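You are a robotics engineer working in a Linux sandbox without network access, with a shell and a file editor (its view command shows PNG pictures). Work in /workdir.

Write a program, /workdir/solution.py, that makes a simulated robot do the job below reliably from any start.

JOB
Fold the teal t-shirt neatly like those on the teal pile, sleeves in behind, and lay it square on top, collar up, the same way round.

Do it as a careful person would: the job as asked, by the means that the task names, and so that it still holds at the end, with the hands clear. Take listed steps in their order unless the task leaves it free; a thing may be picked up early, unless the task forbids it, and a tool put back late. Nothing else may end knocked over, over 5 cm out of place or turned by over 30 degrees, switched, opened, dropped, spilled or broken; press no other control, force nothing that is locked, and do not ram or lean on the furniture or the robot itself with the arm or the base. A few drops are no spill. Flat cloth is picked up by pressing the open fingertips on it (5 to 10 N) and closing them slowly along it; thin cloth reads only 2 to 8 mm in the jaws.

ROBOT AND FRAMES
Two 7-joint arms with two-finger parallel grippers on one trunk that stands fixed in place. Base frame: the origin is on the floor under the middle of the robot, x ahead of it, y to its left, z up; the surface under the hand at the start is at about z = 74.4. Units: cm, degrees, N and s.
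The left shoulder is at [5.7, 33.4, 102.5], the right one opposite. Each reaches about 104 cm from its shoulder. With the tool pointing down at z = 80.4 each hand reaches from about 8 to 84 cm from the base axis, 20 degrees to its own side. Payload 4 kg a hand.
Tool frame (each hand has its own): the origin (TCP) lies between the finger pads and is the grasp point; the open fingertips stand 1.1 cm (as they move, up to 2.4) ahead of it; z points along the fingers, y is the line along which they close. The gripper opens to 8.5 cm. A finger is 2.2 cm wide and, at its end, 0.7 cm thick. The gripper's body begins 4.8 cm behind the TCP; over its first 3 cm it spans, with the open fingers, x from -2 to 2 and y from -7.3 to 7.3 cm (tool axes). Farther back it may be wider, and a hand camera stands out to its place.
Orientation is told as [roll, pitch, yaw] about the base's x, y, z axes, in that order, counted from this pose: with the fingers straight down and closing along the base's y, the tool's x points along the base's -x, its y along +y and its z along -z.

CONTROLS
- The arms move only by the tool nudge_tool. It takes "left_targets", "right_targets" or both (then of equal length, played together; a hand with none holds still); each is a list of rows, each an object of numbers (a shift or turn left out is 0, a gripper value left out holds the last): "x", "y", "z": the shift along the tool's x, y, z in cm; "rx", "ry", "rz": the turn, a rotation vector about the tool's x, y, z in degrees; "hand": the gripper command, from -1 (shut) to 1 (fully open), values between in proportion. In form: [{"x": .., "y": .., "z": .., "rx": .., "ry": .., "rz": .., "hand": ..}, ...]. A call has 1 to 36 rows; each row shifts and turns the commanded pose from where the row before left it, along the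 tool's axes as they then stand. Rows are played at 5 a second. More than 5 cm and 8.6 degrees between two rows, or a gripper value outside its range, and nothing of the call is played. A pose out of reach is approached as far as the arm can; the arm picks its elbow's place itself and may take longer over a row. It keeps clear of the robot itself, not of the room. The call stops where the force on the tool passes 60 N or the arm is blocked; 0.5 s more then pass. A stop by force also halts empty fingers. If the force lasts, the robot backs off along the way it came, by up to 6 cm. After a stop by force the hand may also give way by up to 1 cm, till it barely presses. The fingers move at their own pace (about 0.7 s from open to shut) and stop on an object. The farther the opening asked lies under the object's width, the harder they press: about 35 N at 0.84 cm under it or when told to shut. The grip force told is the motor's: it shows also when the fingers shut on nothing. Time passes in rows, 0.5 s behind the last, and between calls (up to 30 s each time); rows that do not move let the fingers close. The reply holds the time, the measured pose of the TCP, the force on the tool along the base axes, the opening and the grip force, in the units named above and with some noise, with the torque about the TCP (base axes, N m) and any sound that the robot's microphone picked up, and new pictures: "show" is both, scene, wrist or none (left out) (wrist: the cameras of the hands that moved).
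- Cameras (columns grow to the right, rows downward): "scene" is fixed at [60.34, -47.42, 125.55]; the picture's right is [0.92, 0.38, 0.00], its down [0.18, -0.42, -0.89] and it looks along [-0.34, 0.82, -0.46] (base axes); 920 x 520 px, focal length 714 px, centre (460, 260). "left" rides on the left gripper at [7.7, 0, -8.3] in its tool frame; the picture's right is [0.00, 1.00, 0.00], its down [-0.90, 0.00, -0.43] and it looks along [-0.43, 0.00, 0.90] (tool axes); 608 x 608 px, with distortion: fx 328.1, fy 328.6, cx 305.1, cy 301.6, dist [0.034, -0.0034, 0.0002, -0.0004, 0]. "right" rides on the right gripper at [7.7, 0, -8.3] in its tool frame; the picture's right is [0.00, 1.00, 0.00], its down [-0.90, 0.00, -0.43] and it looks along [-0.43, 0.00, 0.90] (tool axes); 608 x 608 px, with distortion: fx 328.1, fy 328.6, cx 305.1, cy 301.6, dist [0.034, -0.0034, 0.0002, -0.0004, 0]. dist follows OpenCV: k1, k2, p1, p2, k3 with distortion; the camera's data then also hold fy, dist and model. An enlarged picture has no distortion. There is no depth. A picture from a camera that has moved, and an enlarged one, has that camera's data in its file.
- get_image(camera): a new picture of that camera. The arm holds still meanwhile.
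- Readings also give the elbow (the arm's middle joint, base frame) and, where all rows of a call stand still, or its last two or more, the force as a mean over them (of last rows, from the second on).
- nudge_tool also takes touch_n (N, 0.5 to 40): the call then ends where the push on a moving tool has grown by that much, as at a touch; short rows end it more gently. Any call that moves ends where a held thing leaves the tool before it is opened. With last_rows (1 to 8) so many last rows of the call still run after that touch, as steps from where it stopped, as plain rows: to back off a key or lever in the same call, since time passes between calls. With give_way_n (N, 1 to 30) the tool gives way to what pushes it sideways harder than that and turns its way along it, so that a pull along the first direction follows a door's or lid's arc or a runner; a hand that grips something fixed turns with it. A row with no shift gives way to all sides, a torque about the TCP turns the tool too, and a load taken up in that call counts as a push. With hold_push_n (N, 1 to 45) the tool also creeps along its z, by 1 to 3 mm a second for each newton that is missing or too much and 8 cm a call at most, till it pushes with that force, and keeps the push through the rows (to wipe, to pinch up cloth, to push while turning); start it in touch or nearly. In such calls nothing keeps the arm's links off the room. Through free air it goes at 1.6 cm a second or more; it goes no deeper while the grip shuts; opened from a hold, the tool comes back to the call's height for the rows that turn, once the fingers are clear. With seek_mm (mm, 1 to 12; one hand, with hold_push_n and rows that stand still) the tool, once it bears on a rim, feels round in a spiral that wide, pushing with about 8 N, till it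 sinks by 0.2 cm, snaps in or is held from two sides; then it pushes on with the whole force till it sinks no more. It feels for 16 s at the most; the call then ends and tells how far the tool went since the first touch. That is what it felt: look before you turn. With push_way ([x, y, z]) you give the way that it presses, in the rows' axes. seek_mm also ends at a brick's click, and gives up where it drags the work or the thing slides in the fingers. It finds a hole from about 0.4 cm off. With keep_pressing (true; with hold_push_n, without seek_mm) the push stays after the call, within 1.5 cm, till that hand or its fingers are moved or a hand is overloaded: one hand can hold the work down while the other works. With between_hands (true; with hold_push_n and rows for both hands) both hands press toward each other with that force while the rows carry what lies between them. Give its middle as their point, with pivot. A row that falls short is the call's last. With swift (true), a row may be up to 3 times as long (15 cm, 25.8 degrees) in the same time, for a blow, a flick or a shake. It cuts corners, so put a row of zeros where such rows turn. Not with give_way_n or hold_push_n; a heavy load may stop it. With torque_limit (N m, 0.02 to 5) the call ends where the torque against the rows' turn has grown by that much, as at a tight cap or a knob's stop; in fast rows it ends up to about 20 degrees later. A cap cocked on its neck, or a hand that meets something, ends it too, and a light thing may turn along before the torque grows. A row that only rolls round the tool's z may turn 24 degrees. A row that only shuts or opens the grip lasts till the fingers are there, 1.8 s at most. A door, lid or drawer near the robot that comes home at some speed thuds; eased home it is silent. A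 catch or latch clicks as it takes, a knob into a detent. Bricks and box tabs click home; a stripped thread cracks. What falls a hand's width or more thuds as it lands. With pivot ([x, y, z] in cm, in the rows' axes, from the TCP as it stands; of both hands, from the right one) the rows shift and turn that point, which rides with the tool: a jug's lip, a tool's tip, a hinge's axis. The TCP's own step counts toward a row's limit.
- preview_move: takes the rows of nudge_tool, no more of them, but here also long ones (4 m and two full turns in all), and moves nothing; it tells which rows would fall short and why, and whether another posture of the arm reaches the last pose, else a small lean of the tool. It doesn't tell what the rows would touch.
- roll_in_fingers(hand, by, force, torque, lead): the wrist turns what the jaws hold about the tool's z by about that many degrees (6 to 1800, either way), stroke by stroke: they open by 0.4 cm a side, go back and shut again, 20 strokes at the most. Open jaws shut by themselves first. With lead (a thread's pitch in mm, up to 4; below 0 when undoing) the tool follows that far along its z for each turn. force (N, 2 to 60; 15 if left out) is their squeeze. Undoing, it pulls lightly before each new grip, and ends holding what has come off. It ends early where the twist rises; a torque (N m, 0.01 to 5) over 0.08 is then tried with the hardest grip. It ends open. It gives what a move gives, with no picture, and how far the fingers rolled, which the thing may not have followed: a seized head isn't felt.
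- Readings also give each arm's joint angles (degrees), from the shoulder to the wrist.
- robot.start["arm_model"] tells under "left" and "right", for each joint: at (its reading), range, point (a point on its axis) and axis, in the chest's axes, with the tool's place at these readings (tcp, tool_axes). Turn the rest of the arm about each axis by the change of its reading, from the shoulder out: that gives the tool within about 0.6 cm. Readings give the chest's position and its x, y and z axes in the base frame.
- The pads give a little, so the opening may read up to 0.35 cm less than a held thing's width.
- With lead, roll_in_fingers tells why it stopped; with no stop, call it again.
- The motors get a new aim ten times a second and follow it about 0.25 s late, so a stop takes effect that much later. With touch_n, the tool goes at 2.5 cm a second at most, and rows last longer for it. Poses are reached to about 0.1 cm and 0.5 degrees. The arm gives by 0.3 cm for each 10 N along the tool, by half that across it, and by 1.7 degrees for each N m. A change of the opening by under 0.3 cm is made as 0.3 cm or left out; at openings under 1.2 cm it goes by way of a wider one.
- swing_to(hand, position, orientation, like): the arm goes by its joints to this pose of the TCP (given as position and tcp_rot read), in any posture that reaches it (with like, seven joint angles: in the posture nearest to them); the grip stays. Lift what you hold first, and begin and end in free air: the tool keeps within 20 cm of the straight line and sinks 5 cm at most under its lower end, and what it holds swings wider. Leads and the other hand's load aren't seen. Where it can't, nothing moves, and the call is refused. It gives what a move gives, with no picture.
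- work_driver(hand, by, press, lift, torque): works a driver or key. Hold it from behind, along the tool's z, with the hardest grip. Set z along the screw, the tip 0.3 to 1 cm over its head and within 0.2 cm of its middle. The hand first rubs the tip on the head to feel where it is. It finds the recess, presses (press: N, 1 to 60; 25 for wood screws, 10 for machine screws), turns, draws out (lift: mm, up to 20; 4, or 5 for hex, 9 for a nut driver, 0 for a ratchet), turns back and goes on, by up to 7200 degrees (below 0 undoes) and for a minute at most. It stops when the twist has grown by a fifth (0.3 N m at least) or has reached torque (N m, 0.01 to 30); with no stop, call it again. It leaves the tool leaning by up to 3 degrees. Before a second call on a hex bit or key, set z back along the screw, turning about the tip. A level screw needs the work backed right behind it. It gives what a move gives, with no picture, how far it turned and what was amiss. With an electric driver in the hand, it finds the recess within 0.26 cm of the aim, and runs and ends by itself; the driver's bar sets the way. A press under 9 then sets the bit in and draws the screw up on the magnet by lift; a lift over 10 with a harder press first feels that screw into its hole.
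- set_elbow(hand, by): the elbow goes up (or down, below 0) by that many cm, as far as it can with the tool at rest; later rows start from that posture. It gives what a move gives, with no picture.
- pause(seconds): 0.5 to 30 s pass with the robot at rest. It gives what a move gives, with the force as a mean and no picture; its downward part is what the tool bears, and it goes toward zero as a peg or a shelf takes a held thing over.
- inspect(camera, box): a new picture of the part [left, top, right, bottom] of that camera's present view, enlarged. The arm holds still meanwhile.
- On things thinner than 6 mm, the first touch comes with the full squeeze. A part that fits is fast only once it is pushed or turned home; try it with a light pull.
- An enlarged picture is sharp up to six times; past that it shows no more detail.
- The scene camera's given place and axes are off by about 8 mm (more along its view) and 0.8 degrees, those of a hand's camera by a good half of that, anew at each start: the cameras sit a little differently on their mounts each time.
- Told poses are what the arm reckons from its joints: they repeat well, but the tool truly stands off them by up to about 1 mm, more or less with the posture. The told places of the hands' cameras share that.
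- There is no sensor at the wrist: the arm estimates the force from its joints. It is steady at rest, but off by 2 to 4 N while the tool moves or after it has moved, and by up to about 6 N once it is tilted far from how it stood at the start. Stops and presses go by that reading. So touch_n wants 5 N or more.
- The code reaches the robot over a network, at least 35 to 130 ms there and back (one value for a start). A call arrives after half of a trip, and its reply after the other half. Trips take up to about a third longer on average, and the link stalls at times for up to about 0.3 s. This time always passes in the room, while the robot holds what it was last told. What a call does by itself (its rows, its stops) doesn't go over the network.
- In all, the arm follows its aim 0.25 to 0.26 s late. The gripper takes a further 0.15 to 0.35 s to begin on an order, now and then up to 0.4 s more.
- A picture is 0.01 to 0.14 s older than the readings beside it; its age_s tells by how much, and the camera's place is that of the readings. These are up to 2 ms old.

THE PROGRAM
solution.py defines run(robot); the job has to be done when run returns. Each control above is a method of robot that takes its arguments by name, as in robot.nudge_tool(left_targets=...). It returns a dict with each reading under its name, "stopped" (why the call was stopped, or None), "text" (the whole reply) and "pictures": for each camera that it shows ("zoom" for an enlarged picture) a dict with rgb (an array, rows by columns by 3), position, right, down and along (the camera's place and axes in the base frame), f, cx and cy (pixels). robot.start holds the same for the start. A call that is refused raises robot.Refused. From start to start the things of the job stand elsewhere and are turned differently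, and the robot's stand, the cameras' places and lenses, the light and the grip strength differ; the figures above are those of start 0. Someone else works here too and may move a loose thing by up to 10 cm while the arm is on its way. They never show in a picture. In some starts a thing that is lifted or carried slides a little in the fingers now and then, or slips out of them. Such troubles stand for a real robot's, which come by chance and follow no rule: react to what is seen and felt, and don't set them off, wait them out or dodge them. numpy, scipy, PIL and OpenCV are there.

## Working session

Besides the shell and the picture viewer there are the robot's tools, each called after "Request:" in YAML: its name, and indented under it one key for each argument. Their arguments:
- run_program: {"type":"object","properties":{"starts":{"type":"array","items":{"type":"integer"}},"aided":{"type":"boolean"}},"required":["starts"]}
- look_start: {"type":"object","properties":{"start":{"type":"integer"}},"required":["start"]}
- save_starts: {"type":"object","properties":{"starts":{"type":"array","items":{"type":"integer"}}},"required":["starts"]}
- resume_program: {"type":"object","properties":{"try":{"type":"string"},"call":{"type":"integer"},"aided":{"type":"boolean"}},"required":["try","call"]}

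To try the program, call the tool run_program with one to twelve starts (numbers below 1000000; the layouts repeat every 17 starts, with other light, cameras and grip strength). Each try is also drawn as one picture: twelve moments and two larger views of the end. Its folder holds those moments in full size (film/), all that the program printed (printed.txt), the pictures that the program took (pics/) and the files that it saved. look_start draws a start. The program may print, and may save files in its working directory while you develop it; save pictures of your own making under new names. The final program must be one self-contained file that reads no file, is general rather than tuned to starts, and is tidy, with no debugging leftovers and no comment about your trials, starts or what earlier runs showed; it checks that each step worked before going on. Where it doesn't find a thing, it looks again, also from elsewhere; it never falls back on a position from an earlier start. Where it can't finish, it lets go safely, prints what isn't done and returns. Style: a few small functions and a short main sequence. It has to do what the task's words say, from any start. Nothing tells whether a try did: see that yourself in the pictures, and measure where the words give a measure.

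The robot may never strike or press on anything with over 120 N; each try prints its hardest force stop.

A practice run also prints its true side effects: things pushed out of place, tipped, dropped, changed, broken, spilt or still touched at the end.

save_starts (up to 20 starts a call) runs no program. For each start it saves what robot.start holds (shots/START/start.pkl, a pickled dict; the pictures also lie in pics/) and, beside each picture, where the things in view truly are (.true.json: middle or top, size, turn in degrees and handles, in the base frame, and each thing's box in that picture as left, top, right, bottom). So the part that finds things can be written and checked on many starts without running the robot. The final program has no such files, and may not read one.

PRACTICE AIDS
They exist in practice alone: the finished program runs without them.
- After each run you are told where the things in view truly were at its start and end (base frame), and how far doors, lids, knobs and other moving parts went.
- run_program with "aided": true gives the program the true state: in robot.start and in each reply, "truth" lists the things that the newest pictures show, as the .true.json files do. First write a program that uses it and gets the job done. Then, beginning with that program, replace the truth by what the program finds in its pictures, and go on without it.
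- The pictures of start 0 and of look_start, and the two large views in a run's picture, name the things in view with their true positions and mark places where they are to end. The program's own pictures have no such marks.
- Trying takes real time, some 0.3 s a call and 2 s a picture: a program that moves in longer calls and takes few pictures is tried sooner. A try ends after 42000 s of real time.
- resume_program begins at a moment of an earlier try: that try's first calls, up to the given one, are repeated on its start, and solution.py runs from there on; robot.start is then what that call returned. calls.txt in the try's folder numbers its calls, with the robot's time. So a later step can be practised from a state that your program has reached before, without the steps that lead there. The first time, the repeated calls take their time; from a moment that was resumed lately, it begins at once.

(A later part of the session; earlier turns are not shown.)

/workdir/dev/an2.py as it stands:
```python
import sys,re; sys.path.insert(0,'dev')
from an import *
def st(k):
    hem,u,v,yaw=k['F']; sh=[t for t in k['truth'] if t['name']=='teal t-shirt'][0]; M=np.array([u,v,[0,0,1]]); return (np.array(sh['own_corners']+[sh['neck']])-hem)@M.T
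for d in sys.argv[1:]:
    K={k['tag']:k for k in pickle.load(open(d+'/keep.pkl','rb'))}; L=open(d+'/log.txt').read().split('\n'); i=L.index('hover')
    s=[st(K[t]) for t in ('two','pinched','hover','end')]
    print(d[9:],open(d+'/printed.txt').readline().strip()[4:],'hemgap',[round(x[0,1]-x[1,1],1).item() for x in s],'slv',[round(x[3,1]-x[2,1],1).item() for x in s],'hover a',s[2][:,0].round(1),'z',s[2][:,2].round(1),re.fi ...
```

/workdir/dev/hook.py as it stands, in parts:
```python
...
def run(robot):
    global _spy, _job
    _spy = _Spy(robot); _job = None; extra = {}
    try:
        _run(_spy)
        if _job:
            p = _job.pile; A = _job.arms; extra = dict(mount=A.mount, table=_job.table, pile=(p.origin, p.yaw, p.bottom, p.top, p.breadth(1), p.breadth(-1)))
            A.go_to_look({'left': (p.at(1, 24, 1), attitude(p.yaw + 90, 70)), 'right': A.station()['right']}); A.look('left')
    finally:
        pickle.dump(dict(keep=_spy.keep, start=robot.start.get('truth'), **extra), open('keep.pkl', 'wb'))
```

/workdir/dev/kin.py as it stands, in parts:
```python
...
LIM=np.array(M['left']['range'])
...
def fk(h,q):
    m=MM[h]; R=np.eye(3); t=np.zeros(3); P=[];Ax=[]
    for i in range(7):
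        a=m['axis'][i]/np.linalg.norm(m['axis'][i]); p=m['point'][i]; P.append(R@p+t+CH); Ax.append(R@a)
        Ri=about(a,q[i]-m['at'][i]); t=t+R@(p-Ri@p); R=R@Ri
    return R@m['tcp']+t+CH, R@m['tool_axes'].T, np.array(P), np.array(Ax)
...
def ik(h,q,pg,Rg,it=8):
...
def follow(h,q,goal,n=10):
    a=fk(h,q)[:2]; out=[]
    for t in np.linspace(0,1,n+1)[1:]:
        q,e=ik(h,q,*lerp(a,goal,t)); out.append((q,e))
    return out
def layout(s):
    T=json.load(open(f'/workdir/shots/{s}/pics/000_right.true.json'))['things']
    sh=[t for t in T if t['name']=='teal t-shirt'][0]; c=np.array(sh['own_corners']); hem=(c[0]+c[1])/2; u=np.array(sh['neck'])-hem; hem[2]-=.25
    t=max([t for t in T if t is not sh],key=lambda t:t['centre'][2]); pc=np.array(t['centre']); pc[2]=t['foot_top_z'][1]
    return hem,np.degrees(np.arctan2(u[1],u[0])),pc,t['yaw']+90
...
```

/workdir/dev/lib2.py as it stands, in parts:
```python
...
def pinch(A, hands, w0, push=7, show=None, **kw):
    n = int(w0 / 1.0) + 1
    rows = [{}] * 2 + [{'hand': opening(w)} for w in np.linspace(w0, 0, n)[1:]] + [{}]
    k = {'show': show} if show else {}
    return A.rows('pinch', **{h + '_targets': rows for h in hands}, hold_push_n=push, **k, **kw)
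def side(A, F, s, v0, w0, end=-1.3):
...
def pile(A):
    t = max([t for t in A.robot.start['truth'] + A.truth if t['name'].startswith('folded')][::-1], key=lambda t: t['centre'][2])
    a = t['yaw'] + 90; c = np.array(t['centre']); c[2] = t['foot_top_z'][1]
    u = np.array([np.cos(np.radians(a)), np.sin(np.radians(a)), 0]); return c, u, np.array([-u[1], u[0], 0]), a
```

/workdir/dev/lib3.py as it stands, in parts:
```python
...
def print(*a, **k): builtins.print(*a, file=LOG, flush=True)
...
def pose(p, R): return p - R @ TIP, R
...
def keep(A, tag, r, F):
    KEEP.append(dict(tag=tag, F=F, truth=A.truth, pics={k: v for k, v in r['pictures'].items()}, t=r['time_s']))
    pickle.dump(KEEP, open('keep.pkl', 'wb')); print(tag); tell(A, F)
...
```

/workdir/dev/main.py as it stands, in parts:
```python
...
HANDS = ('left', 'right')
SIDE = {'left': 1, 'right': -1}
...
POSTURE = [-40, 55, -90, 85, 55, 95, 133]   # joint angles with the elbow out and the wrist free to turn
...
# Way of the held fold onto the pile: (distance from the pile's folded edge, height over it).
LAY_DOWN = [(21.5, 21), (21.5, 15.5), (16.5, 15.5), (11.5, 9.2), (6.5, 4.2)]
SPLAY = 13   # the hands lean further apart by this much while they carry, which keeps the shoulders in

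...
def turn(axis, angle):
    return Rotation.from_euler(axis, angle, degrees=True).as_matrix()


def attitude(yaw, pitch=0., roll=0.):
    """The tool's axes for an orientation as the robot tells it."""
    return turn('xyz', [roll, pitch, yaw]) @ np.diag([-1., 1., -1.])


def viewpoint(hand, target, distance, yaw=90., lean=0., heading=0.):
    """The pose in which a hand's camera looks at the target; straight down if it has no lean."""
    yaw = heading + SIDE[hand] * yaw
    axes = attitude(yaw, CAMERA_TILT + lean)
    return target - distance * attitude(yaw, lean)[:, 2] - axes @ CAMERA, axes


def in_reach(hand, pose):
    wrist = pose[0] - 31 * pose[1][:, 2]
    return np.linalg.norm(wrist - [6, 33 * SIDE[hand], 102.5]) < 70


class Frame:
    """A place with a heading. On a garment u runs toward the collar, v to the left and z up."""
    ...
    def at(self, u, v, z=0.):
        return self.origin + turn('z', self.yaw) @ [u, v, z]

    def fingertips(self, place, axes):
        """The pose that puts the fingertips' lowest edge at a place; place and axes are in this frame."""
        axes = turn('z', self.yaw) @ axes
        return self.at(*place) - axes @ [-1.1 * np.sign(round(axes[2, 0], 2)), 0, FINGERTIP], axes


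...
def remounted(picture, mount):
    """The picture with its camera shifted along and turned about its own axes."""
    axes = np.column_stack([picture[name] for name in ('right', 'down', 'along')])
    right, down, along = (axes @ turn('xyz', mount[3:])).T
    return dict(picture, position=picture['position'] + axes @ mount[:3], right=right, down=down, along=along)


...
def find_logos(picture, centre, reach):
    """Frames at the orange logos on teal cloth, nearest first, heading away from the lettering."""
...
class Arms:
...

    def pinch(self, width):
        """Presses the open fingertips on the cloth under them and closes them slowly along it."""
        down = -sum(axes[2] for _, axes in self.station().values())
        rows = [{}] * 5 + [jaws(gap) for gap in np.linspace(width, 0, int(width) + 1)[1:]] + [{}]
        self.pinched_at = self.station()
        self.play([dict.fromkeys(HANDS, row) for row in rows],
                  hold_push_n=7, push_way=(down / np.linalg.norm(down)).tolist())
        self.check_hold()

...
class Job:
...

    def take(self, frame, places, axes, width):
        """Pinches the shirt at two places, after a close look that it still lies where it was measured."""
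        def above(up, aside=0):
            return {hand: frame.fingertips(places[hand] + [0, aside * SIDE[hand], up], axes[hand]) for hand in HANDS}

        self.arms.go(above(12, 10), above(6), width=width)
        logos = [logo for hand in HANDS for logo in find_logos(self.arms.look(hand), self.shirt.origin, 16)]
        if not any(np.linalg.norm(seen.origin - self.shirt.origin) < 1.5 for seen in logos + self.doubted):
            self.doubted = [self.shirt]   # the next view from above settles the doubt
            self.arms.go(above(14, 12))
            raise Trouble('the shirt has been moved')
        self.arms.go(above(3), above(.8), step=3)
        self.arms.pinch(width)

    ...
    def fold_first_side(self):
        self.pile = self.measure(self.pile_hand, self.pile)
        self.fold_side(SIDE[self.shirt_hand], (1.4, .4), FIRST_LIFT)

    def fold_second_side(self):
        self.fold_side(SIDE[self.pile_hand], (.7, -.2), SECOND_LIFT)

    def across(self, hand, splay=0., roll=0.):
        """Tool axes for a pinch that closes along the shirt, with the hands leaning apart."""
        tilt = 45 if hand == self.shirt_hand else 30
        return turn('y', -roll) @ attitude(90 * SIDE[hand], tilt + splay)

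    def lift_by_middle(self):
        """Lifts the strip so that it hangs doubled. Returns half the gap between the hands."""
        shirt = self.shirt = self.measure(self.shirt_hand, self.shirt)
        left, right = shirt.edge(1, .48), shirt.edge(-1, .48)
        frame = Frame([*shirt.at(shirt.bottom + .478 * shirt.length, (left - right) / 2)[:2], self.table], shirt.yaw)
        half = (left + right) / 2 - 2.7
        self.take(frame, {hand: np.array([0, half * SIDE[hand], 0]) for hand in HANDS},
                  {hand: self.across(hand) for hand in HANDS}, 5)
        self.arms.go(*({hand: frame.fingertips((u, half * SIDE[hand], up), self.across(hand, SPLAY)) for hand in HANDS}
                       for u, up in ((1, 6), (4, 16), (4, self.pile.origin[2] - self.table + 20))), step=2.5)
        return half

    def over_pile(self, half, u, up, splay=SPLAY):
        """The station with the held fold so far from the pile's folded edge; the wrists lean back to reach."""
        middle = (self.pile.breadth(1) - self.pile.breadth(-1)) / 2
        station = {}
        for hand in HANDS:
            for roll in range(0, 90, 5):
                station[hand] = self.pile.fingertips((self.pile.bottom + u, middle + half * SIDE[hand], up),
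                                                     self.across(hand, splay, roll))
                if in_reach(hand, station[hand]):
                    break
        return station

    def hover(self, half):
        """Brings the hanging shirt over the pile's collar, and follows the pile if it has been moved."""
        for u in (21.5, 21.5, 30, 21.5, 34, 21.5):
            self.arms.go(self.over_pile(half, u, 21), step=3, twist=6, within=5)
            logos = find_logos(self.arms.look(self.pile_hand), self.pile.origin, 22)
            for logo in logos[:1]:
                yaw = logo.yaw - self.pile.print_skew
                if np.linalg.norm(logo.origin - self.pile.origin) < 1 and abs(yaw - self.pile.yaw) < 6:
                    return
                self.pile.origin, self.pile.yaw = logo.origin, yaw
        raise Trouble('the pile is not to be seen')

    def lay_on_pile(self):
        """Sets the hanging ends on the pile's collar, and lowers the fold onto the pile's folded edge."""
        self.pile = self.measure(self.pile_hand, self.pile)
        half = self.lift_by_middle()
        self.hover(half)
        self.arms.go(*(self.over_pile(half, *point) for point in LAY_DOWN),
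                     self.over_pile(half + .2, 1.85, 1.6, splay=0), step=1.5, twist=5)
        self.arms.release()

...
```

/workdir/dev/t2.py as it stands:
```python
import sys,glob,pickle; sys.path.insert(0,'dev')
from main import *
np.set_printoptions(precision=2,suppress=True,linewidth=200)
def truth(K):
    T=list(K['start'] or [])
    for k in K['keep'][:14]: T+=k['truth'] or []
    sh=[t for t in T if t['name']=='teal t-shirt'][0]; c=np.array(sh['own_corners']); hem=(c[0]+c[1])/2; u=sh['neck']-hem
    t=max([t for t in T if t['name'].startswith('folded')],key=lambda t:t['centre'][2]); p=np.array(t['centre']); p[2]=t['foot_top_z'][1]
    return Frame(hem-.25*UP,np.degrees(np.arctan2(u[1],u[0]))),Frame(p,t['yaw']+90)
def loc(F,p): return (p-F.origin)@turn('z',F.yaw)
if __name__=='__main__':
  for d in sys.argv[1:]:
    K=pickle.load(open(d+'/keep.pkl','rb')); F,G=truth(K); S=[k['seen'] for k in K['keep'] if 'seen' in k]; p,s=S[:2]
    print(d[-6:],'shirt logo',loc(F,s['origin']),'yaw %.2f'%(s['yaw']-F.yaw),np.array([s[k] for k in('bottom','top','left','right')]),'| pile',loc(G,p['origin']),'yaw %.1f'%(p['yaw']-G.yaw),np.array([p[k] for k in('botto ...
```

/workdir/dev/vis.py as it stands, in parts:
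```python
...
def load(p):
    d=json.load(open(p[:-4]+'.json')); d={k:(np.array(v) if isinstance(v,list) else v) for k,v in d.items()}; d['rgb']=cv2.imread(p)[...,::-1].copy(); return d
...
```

View /workdir/pics/m.png

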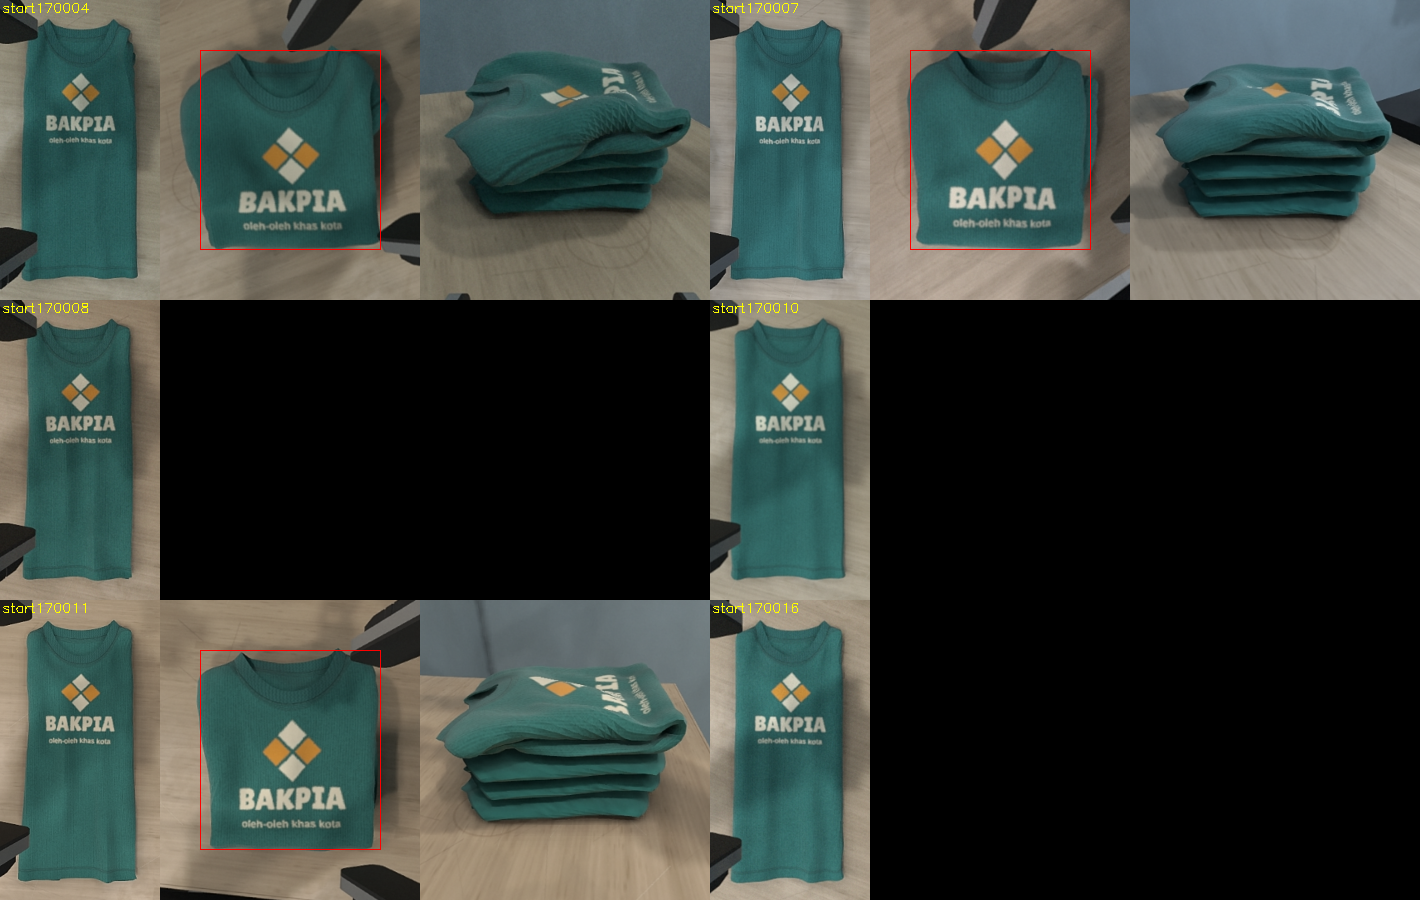

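```bash
cd /workdir; python3 - <<'E'
import sys,glob,pickle; sys.path.insert(0,'dev')
from t2 import *
ims=[]
for d in sorted(glob.glob('runs/013*')):
    K=pickle.load(open(d+'/keep.pkl','rb')); s=[k['seen'] for k in K['keep'] if 'seen' in k][0]; F,G=truth(K)
    k=[k for k in K['keep'] if 'hover' in k['tag']][0]; p=remounted(k['pics']['right'],K['mount']['right'])
    sh=[x for x in k['truth'] if x['name']=='teal t-shirt'][0]
    print(d[-6:],[((l.origin-s['origin']).round(2),round(l.yaw-s['yaw'])) for l in find_logos(p,s['origin'],22)],loc(G,np.array(sh['own_corners']+[sh['neck']])).round(1).tolist())
    ims.append(cv2.resize(p['rgb'],(304,304)))
cv2.imwrite('pics/m.png',np.hstack(ims)[...,::-1])
E
for s in 04 07 11; do grep "^lay_on_pile" runs/013_start1700$s/log.txt | tail -6 | head -4| cut -c13-230; done
```

```text
170004 [(array([0.12, 0.01, 0.  ]), -5)] [[12.8, 5.8, 3.9], [10.6, -2.4, 4.2], [12.9, 0.7, 8.2], [12.5, 2.5, 7.0], [15.4, 2.9, 4.9]]
170007 [(array([-0.04,  0.05,  0.  ]), -5)] [[9.1, 2.4, 3.9], [10.1, -6.2, 3.7], [13.9, 4.1, 10.1], [9.4, 0.8, 7.9], [13.5, -0.3, 3.9]]
170008 [(array([-0.1 , -0.05,  0.  ]), -183)] [[9.9, 3.8, 4.6], [10.1, -2.1, 4.4], [14.3, 5.2, 10.8], [9.5, -0.1, 8.4], [13.5, -0.4, 4.1]]
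170010 [(array([0.05, 0.02, 0.  ]), -183)] [[11.0, 4.8, 3.7], [10.8, -5.7, 3.5], [12.8, 3.2, 9.0], [11.4, -1.1, 6.9], [14.4, -1.0, 3.7]]
170011 [(array([-0.03, -0.03,  0.  ]), -5)] [[11.2, 3.2, 4.0], [10.1, -3.2, 4.3], [14.3, 4.4, 10.7], [10.5, -0.6, 8.0], [14.8, -0.3, 4.0]]
170016 [(array([ 0.03, -0.06, -0.  ]), -184)] [[10.1, 6.4, 4.4], [11.0, -5.5, 3.9], [12.4, 2.6, 9.2], [10.7, -2.6, 8.3], [14.0, -2.3, 3.7]]
lift_by_middle>take>pinch    t=126.8 l [49.83, -2.65, 76.61] [-0.4, 45.3, 93.4] F[-0.5, -3.2, 6.9] w0.79 g6 | r [50.86, -15.72, 76.79] [0.6, 30.3, -85.9] F[0.0, 2.2, 6.8] w0.68 g34 | 
lift_by_middle>go            t=129.9 l [53.96, -1.44, 101.23] [0.5, 57.7, 94.6] F[0.6, -2.9, -3.0] w0.76 g4 | r [54.92, -15.85, 101.71] [-0.6, 42.5, -86.6] F[1.6, 0.8, -1.4] w0.65 g34 | 
hover>go                     t=134.7 l [56.49, -49.19, 101.11] [-84.5, 8.6, 7.3] F[2.6, -2.4, -4.4] w0.50 g40 | r [52.68, -63.25, 102.7] [-0.5, 43.4, -114.9] F[0.8, 1.3, -1.9] w0.65 g34 | 
go                           t=140.5 l [40.64, -41.99, 83.76] [-7.4, 44.7, 59.9] F[1.7, -3.8, 0.0] w0.47 g41 | r [35.0, -54.46, 83.78] [0.3, 29.9, -114.9] F[2.0, 1.2, 0.0] w0.65 g35 | 
lift_by_middle>take>pinch    t=116.7 l [49.58, 14.83, 77.28] [-0.8, 45.4, 90.4] F[-0.7, 0.6, 6.7] w0.87 g5 | r [49.75, 2.71, 77.48] [0.6, 30.6, -89.0] F[-2.1, -2.1, 7.4] w0.60 g17 | 
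lift_by_middle>go            t=120.4 l [53.62, 15.44, 102.0] [0.7, 57.7, 91.6] F[-1.8, -1.2, -3.0] w0.81 g4 | r [53.73, 2.42, 102.46] [-0.3, 42.5, -89.4] F[-4.7, -1.7, -1.1] w0.60 g18 | 
hover>go                     t=124.8 l [55.28, -36.61, 102.51] [-65.9, 33.5, 1.8] F[-2.2, -1.1, -1.2] w0.81 g4 | r [48.99, -48.23, 103.64] [0.0, 43.0, -126.8] F[-1.3, -2.1, -2.5] w0.60 g17 | 
go                           t=130.6 l [41.27, -26.13, 84.39] [-0.6, 44.9, 53.1] F[0.3, -2.5, 1.2] w0.81 g3 | r [33.57, -36.03, 84.59] [0.1, 30.0, -126.9] F[0.4, -0.8, 0.4] w0.60 g17 | 
lift_by_middle>take>pinch    t=108.3 l [43.54, 2.59, 76.05] [-0.3, 45.2, 89.6] F[0.8, 0.3, 6.9] w0.66 g17 | r [43.47, -9.25, 76.24] [0.0, 30.3, -90.2] F[-2.7, 1.2, 7.3] w0.59 g18 | 
lift_by_middle>go            t=112.0 l [47.58, 3.17, 100.92] [0.7, 57.7, 90.2] F[1.2, 2.5, 0.6] w0.66 g16 | r [47.39, -9.7, 101.47] [0.3, 42.7, -90.3] F[-2.9, -0.7, 0.3] w0.59 g18 | 
hover>go                     t=116.0 l [48.49, -30.29, 102.38] [0.0, 57.9, 92.8] F[0.9, 0.8, 0.5] w0.66 g16 | r [49.01, -43.54, 102.6] [0.1, 42.8, -87.4] F[-1.9, 0.0, 1.8] w0.59 g18 | 
go                           t=122.3 l [28.57, -31.79, 83.05] [-0.2, 45.3, 92.3] F[2.3, 1.5, 0.5] w0.66 g16 | r [29.24, -44.04, 83.32] [-0.1, 30.6, -87.0] F[-1.0, 0.6, 3.0] w0.59 g18 | 
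```

View /workdir/pics/m.png

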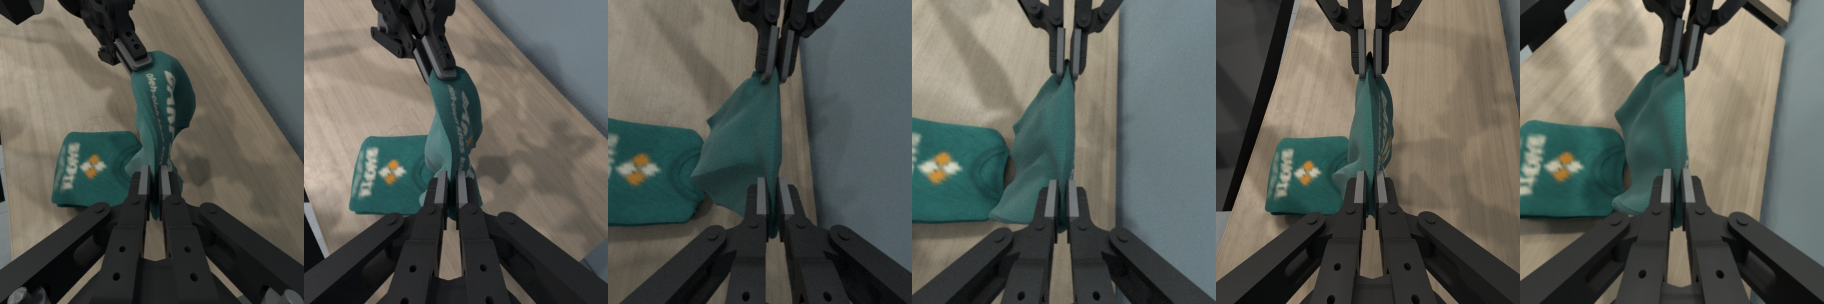

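```bash
cd /workdir; ls -ld --time-style=full-iso runs/012_start170004 runs/013_start170004 | cut -c30-; python3 dev/an2.py runs/011*; cat > dev/k3.py <<'E'
import sys; sys.path.insert(0,'dev')
from kin import layout
from main import *
def need(G,h,a,b,T,kr,ky,lim):
    for t in range(0,91,1):
        R=turn('z',t*ky*SIDE[h])@turn('y',-t*kr)@attitude(90*SIDE[h],T); p,R=G.fingertips((a,5.4*SIDE[h],b),R)
        if np.linalg.norm(p-31*R[:,2]-[6,33*SIDE[h],102.5])<lim: return t
    return 99
for s in range(17):
    hem,yaw,pc,pa=layout(s); G=Frame(pc,pa)
    print(s,pc[:2],pa,*[[need(G,h,a,b,T,kr,ky,lim) for h,T in (('left',58),('right',43))] for a,b,kr,ky,lim in ((12,21,1,0,70),(12,21,1,0,72),(10,19,1,0,72),(10,19,1,1,72),(10,19,0,1,72),(7,15,1,0,72),(2,9,1,0,72))])
E
python3 dev/k3.py; python3 - <<'E'
import sys; sys.path.insert(0,'/workdir/dev')
from kin import *
print(LIM.tolist())
for e in (0,10,20,30,40):
    p,R,P,A=fk('left',[0,50,0,e,0,50,0]); print(e,np.linalg.norm(P[5]-P[1]).round(2),np.linalg.norm(p-31*R[:,2]-[6,33,102.5]).round(2),np.linalg.norm(p-P[5]).round(2),P[1].round(1))
E
```

```text
 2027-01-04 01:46:16.305508500 +0000 runs/012_start170004
 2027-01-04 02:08:30.037572261 +0000 runs/013_start170004
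start68 1.5 arc 0 0.2 hemgap [6.9, 8.2, 13.7, 17.1] slv [-8.9, -9.3, -4.1, -3.9] hover a [11.8 11.2 13.9 11.1 15. ] z [4.4 4.9 7.9 8.5 3.6] ['w0.61', 'w0.50']
start69 1.5 arc 14 0.2 hemgap [8.5, 10.8, 8.4, 10.2] slv [-3.9, -4.0, -1.9, -1.8] hover a [ 8.3 11.8 14.   9.9 14.8] z [ 4.6  4.3 10.5  8.9  4.4] ['w0.48', 'w0.51']
start70 1.5 peel 0 0.2 hemgap [6.8, 7.7, 10.4, 10.9] slv [-9.8, -9.8, -1.5, -1.6] hover a [10.6 11.7 13.  11.3 14.4] z [4.4 5.1 6.7 9.  4.5] ['w0.63', 'w0.63']
start71 1.5 peel 14 0.2 hemgap [7.4, 9.1, 4.3, 5.7] slv [-8.7, -8.8, -4.2, -4.1] hover a [10.8 10.7 13.6 10.8 13.2] z [ 5.   5.2 10.1  9.4  4.7] ['w0.61', 'w0.68']
start73 3 arc 0 0.2 hemgap [7.3, 9.0, 10.3, 11.7] slv [-9.6, -9.6, -1.6, -1.8] hover a [11.7 11.1 14.4 10.8 15.3] z [4.4 4.9 8.8 9.  4.1] ['w0.65', 'w0.65']
start74 3 arc 14 0.2 hemgap [6.8, 7.5, 4.5, 5.7] slv [-11.5, -11.6, -6.3, -7.7] hover a [11.6  8.5 14.8  9.9 13.4] z [ 5.5  5.8 11.2  9.2  4.4] ['w0.65', 'w0.59']
start77 3 peel 0 0.2 hemgap [5.4, 5.9, 8.0, 9.4] slv [-9.9, -10.0, -2.1, -3.0] hover a [10.9  9.  14.5 10.4 15.2] z [4.6 5.  8.7 8.5 4.2] ['w0.64', 'w0.84']
start79 3 peel 14 0.2 hemgap [7.2, 7.9, 3.6, 5.4] slv [-9.3, -9.3, -7.8, -9.4] hover a [11.   9.4 13.3 11.5 14. ] z [ 4.2  5.4 11.1  9.5  4.5] ['w0.60', 'w0.68']
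start80 2.2 arc 0 0.8 hemgap [6.1, 7.1, 11.6, 14.7] slv [-6.3, -6.3, -0.3, 0.2] hover a [ 9.7 10.2 13.3  8.6 13.5] z [5.5 5.4 8.7 9.  3.2] ['w0.55', 'w0.65']
start81 2.2 arc 14 0.8 hemgap [9.6, 10.3, 11.1, 15.4] slv [-8.4, -8.6, -3.5, -2.8] hover a [12.3 10.4 13.5 10.8 13.9] z [ 3.4  4.5 10.8  9.   4.4] ['w0.48', 'w0.56']
start82 2.2 peel 0 0.8 hemgap [8.0, 10.6, 12.8, 14.9] slv [-9.6, -9.8, 0.5, 0.5] hover a [ 9.8  9.7 12.  10.3 14.3] z [4.6 4.4 8.1 8.5 4.4] ['w0.64', 'w0.59']
start83 2.2 peel 14 0.8 hemgap [7.7, 9.5, 6.4, 6.4] slv [-9.9, -10.0, -3.9, -3.7] hover a [10.7 10.1 14.1 10.3 13.3] z [ 4.2  4.6 11.   8.6  4.2] ['w0.79', 'w0.65']
0 [ 52.4 -32.5] -13.0 [22, 0] [16, 0] [9, 0] [4, 0] [6, 0] [0, 0] [0, 0]
1 [ 49.8 -38.8] 7.0 [0, 3] [0, 0] [0, 0] [0, 0] [0, 0] [0, 0] [0, 0]
2 [ 39.8 -28.4] 16.0 [0, 0] [0, 0] [0, 0] [0, 0] [0, 0] [0, 0] [0, 0]
3 [ 38.7 -40.7] -6.0 [0, 0] [0, 0] [0, 0] [0, 0] [0, 0] [0, 0] [0, 0]
4 [ 44.8 -51.5] -26.0 [99, 0] [66, 0] [55, 0] [25, 0] [51, 0] [41, 0] [22, 0]
5 [ 46.4 -42.4] 21.0 [0, 11] [0, 4] [0, 0] [0, 0] [0, 0] [0, 0] [0, 0]
6 [ 44.8 -43.7] 6.0 [0, 0] [0, 0] [0, 0] [0, 0] [0, 0] [0, 0] [0, 0]
7 [ 43.4 -35.9] -37.0 [50, 0] [43, 0] [35, 0] [14, 0] [24, 0] [23, 0] [5, 0]
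8 [ 59.  -36.4] 8.0 [8, 23] [0, 18] [0, 12] [0, 6] [0, 13] [0, 2] [0, 0]
9 [ 49.1 -27.7] 22.0 [0, 1] [0, 0] [0, 0] [0, 0] [0, 0] [0, 0] [0, 0]
10 [ 54.7 -44.6] 6.0 [17, 22] [8, 17] [0, 11] [0, 6] [0, 12] [0, 1] [0, 0]
11 [ 36.8 -37.5] 2.0 [0, 0] [0, 0] [0, 0] [0, 0] [0, 0] [0, 0] [0, 0]
12 [ 47.8 -29.9] 33.0 [0, 8] [0, 2] [0, 0] [0, 0] [0, 0] [0, 0] [0, 0]
13 [ 48.1 -23.4] -21.0 [12, 0] [5, 0] [0, 0] [0, 0] [0, 0] [0, 0] [0, 0]
14 [ 37.8 -47.2] 10.0 [0, 0] [0, 0] [0, 0] [0, 0] [0, 0] [0, 0] [0, 0]
15 [ 42.2 -28. ] -13.0 [0, 0] [0, 0] [0, 0] [0, 0] [0, 0] [0, 0] [0, 0]
16 [ 44.2 -49.6] 20.0 [0, 16] [0, 8] [0, 1] [0, 1] [0, 1] [0, 0] [0, 0]
[[-175.0, 175.0], [-126.0, 126.0], [-175.0, 175.0], [2.0, 145.0], [-175.0, 175.0], [-117.0, 117.0], [-175.0, 175.0]]
0 73.5 73.45 30.95 [  6.   33.5 102.5]
10 73.23 73.19 30.95 [  6.   33.5 102.5]
20 72.41 72.37 30.95 [  6.   33.5 102.5]
30 71.06 71.02 30.95 [  6.   33.5 102.5]
40 69.17 69.14 30.95 [  6.   33.5 102.5]
```

```bash
cd /workdir; python3 - <<'E'
s=open('dev/main.py').read()
def rep(a,b):
    global s
    assert s.count(a)==1,(a,s.count(a)); s=s.replace(a,b)
rep('''    wrist = pose[0] - 31 * pose[1][:, 2]
    return np.linalg.norm(wrist - [6, 33 * SIDE[hand], 102.5]) < 70
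''','''    """Whether a pose asks for neither a fully stretched arm nor a wrist bent to its end."""
    arm = pose[0] - 31 * pose[1][:, 2] - [6, 33.5 * SIDE[hand], 102.5]
    stretch = np.linalg.norm(arm)
    return stretch < 72 and np.degrees(np.arccos(arm @ pose[1][:, 2] / stretch) - .7 * np.arccos(stretch / 73.5)) < 113
''')
rep('''LAY_DOWN = [(21.5, 21), (21.5, 15.5), (16.5, 15.5), (11.5, 9.2), (6.5, 4.2)]
''','''LAY_DOWN = [(21.5, 20), (21.5, 15.5), (16.5, 15.5), (11.5, 9.2), (6.5, 4.2)]
INSET, BITE, PUSH, SPREAD, MIX, TILT = 2.7, 5, 7, 0, 1, 30
''')
rep("def pinch(self, width):","def pinch(self, width, push):")
rep("hold_push_n=7,","hold_push_n=push,")
rep("self.arms.pinch(width)","self.arms.pinch(width, push)")
rep("def take(self, frame, places, axes, width):","def take(self, frame, places, axes, width, push=7):")
rep("tilt = 45 if hand == self.shirt_hand else 30","tilt = 45 if hand == self.shirt_hand else TILT")
rep("return turn('y', -roll) @ attitude","return turn('yz', [-roll, MIX * roll * SIDE[hand]]) @ attitude")
rep("/ 2 - 2.7","/ 2 - INSET")
rep("for hand in HANDS}, 5)\n","for hand in HANDS}, BITE, PUSH)\n        half += SPREAD\n")
rep("def over_pile(self, half, u, up, splay=SPLAY):","def over_pile(self, half, u, up, splay=1):")
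rep("self.across(hand, splay, roll))","self.across(hand, splay * SPLAY, roll))")
rep("range(0, 90, 5)","range(0, 70, 2)")
rep("self.over_pile(half, u, 21)","self.over_pile(half, u, LAY_DOWN[0][1] + .5)")
rep('''                yaw = logo.yaw - self.pile.print_skew
                if np.linalg.norm(logo.origin - self.pile.origin) < 1 and abs(yaw - self.pile.yaw) < 6:
                    return
                self.pile.origin, self.pile.yaw = logo.origin, yaw
''','''                turned = (logo.yaw - self.pile.print_skew - self.pile.yaw + 90) % 180 - 90
                if np.linalg.norm(logo.origin - self.pile.origin) < 1 and abs(turned) < 10:
                    return
                self.pile.origin, self.pile.yaw = logo.origin, self.pile.yaw + turned
''')
rep("self.over_pile(half + .2, 1.85, 1.6, splay=0)","self.over_pile(half + .2 - SPREAD, BITE / 2 - .5, 1.6, splay=0)")
rep("(1.4, .4)","(1.4, .6)"); rep("(.7, -.2)","(.7, 0)")
open('dev/main.py','w').write(s)
h=open('dev/hook.py').read()
h=h.replace("_job = None; extra = {}\n","_job = None; extra = {}; cfg = configure(robot)\n").replace("start=robot.start.get('truth'),","start=robot.start.get('truth'), cfg=cfg,")
open('dev/hook.py','w').write(h)
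E
cat > dev/cfg.py <<'E'
def configure(robot):
    global SPLAY, INSET, BITE, PUSH, SPREAD, MIX, TILT, LAY_DOWN
    rng = np.random.default_rng(int(robot.start['pictures']['scene']['rgb'].astype(np.int64).sum()))
    SPLAY, INSET, BITE, PUSH, SPREAD, MIX = cfg = [float(rng.choice(c)) for c in ((13, 21), (2.6, 3.6), (4, 5.3), (6.5, 9.5), (-.2, .3), (.6, 1.5))]
    TILT = 30 + 5 * (INSET - 2.9); d = 2.5 - BITE / 2
    LAY_DOWN = [(a, b + d * k) for (a, b), k in zip(LAY_DOWN, (1, 1, 1, .6, .3))]
    return cfg
E
cat dev/main.py dev/hook.py dev/cfg.py > solution.py; cat > dev/k3.py <<'E'
import sys; sys.path.insert(0,'dev')
import kin
import main
from main import *
for s in (0,4,5,7,8,10,14,16):
    hem,yaw,pc,pa=kin.layout(s); G=Frame(pc,pa); G.bottom=-9.5; G.breadth=lambda s:8.5; F=Frame(hem,yaw); out=[]
    for main.SPLAY,main.TILT,main.MIX in ((13,28.5,.6),(21,33.5,.6),(21,33.5,1.5)):
        j=Job.__new__(Job); j.shirt_hand,j.pile_hand=HANDS; j.pile=G; r=[]
        for h in HANDS:
            q=kin.ik(h,POSTURE,np.array([48,28*SIDE[h],100.]),attitude(0),40)[0]; tr=[]
            for p in [viewpoint(h,F.at(22,0) if h=='left' else pc,35),F.fingertips((19,5*SIDE[h],0),j.across(h)),F.fingertips((23,5*SIDE[h],26),j.across(h,main.SPLAY))]+[j.over_pile(5,*x)[h] for x in LAY_DOWN]:
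                t=kin.follow(h,q,p); q=t[-1][0]; tr+=t
            R=j.over_pile(5,*LAY_DOWN[0])[h][1]; a=np.degrees(Rotation.from_matrix(R.T@turn('z',pa)@j.across(h,main.SPLAY)).magnitude())
            r.append('%s rot%2.0f e%.1f j6 %3.0f'%(h[0],a,max(e for _,e in tr),max(q[5] for q,_ in tr)))
        out.append(' '.join(r))
    print(s,' | '.join(out))
E
python3 dev/k3.py
```

```text
0 l rot12 e0.0 j6  91 r rot 0 e0.1 j6  92 | l rot 9 e0.0 j6  91 r rot 0 e0.1 j6  92 | l rot 7 e0.1 j6  91 r rot 0 e0.1 j6  92
4 l rot46 e0.0 j6  90 r rot 0 e0.0 j6  99 | l rot44 e0.0 j6  90 r rot 0 e0.0 j6  99 | l rot39 e0.1 j6  90 r rot 0 e0.0 j6  99
5 l rot 0 e0.0 j6  91 r rot12 e0.1 j6 105 | l rot 0 e0.0 j6  91 r rot16 e0.1 j6 105 | l rot 0 e0.0 j6  91 r rot18 e0.1 j6 105
7 l rot28 e0.0 j6  91 r rot 0 e0.1 j6  92 | l rot28 e0.0 j6  91 r rot 0 e0.1 j6  92 | l rot25 e0.0 j6  91 r rot 0 e0.1 j6  92
8 l rot 2 e0.0 j6  91 r rot12 e0.1 j6 107 | l rot 0 e0.0 j6  91 r rot16 e0.1 j6 109 | l rot 0 e0.0 j6  91 r rot14 e0.1 j6 103
10 l rot 7 e0.0 j6  90 r rot12 e0.1 j6 109 | l rot 0 e0.0 j6  90 r rot16 e0.1 j6 105 | l rot 0 e0.0 j6  90 r rot14 e0.1 j6 107
14 l rot 0 e0.0 j6  90 r rot 5 e0.0 j6 104 | l rot 0 e0.0 j6  90 r rot12 e0.0 j6 103 | l rot 0 e0.0 j6  90 r rot11 e0.0 j6 102
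16 l rot 0 e0.0 j6  90 r rot14 e0.0 j6 106 | l rot 0 e0.0 j6  90 r rot23 e0.0 j6 106 | l rot 0 e0.0 j6  90 r rot22 e0.0 j6 105
```

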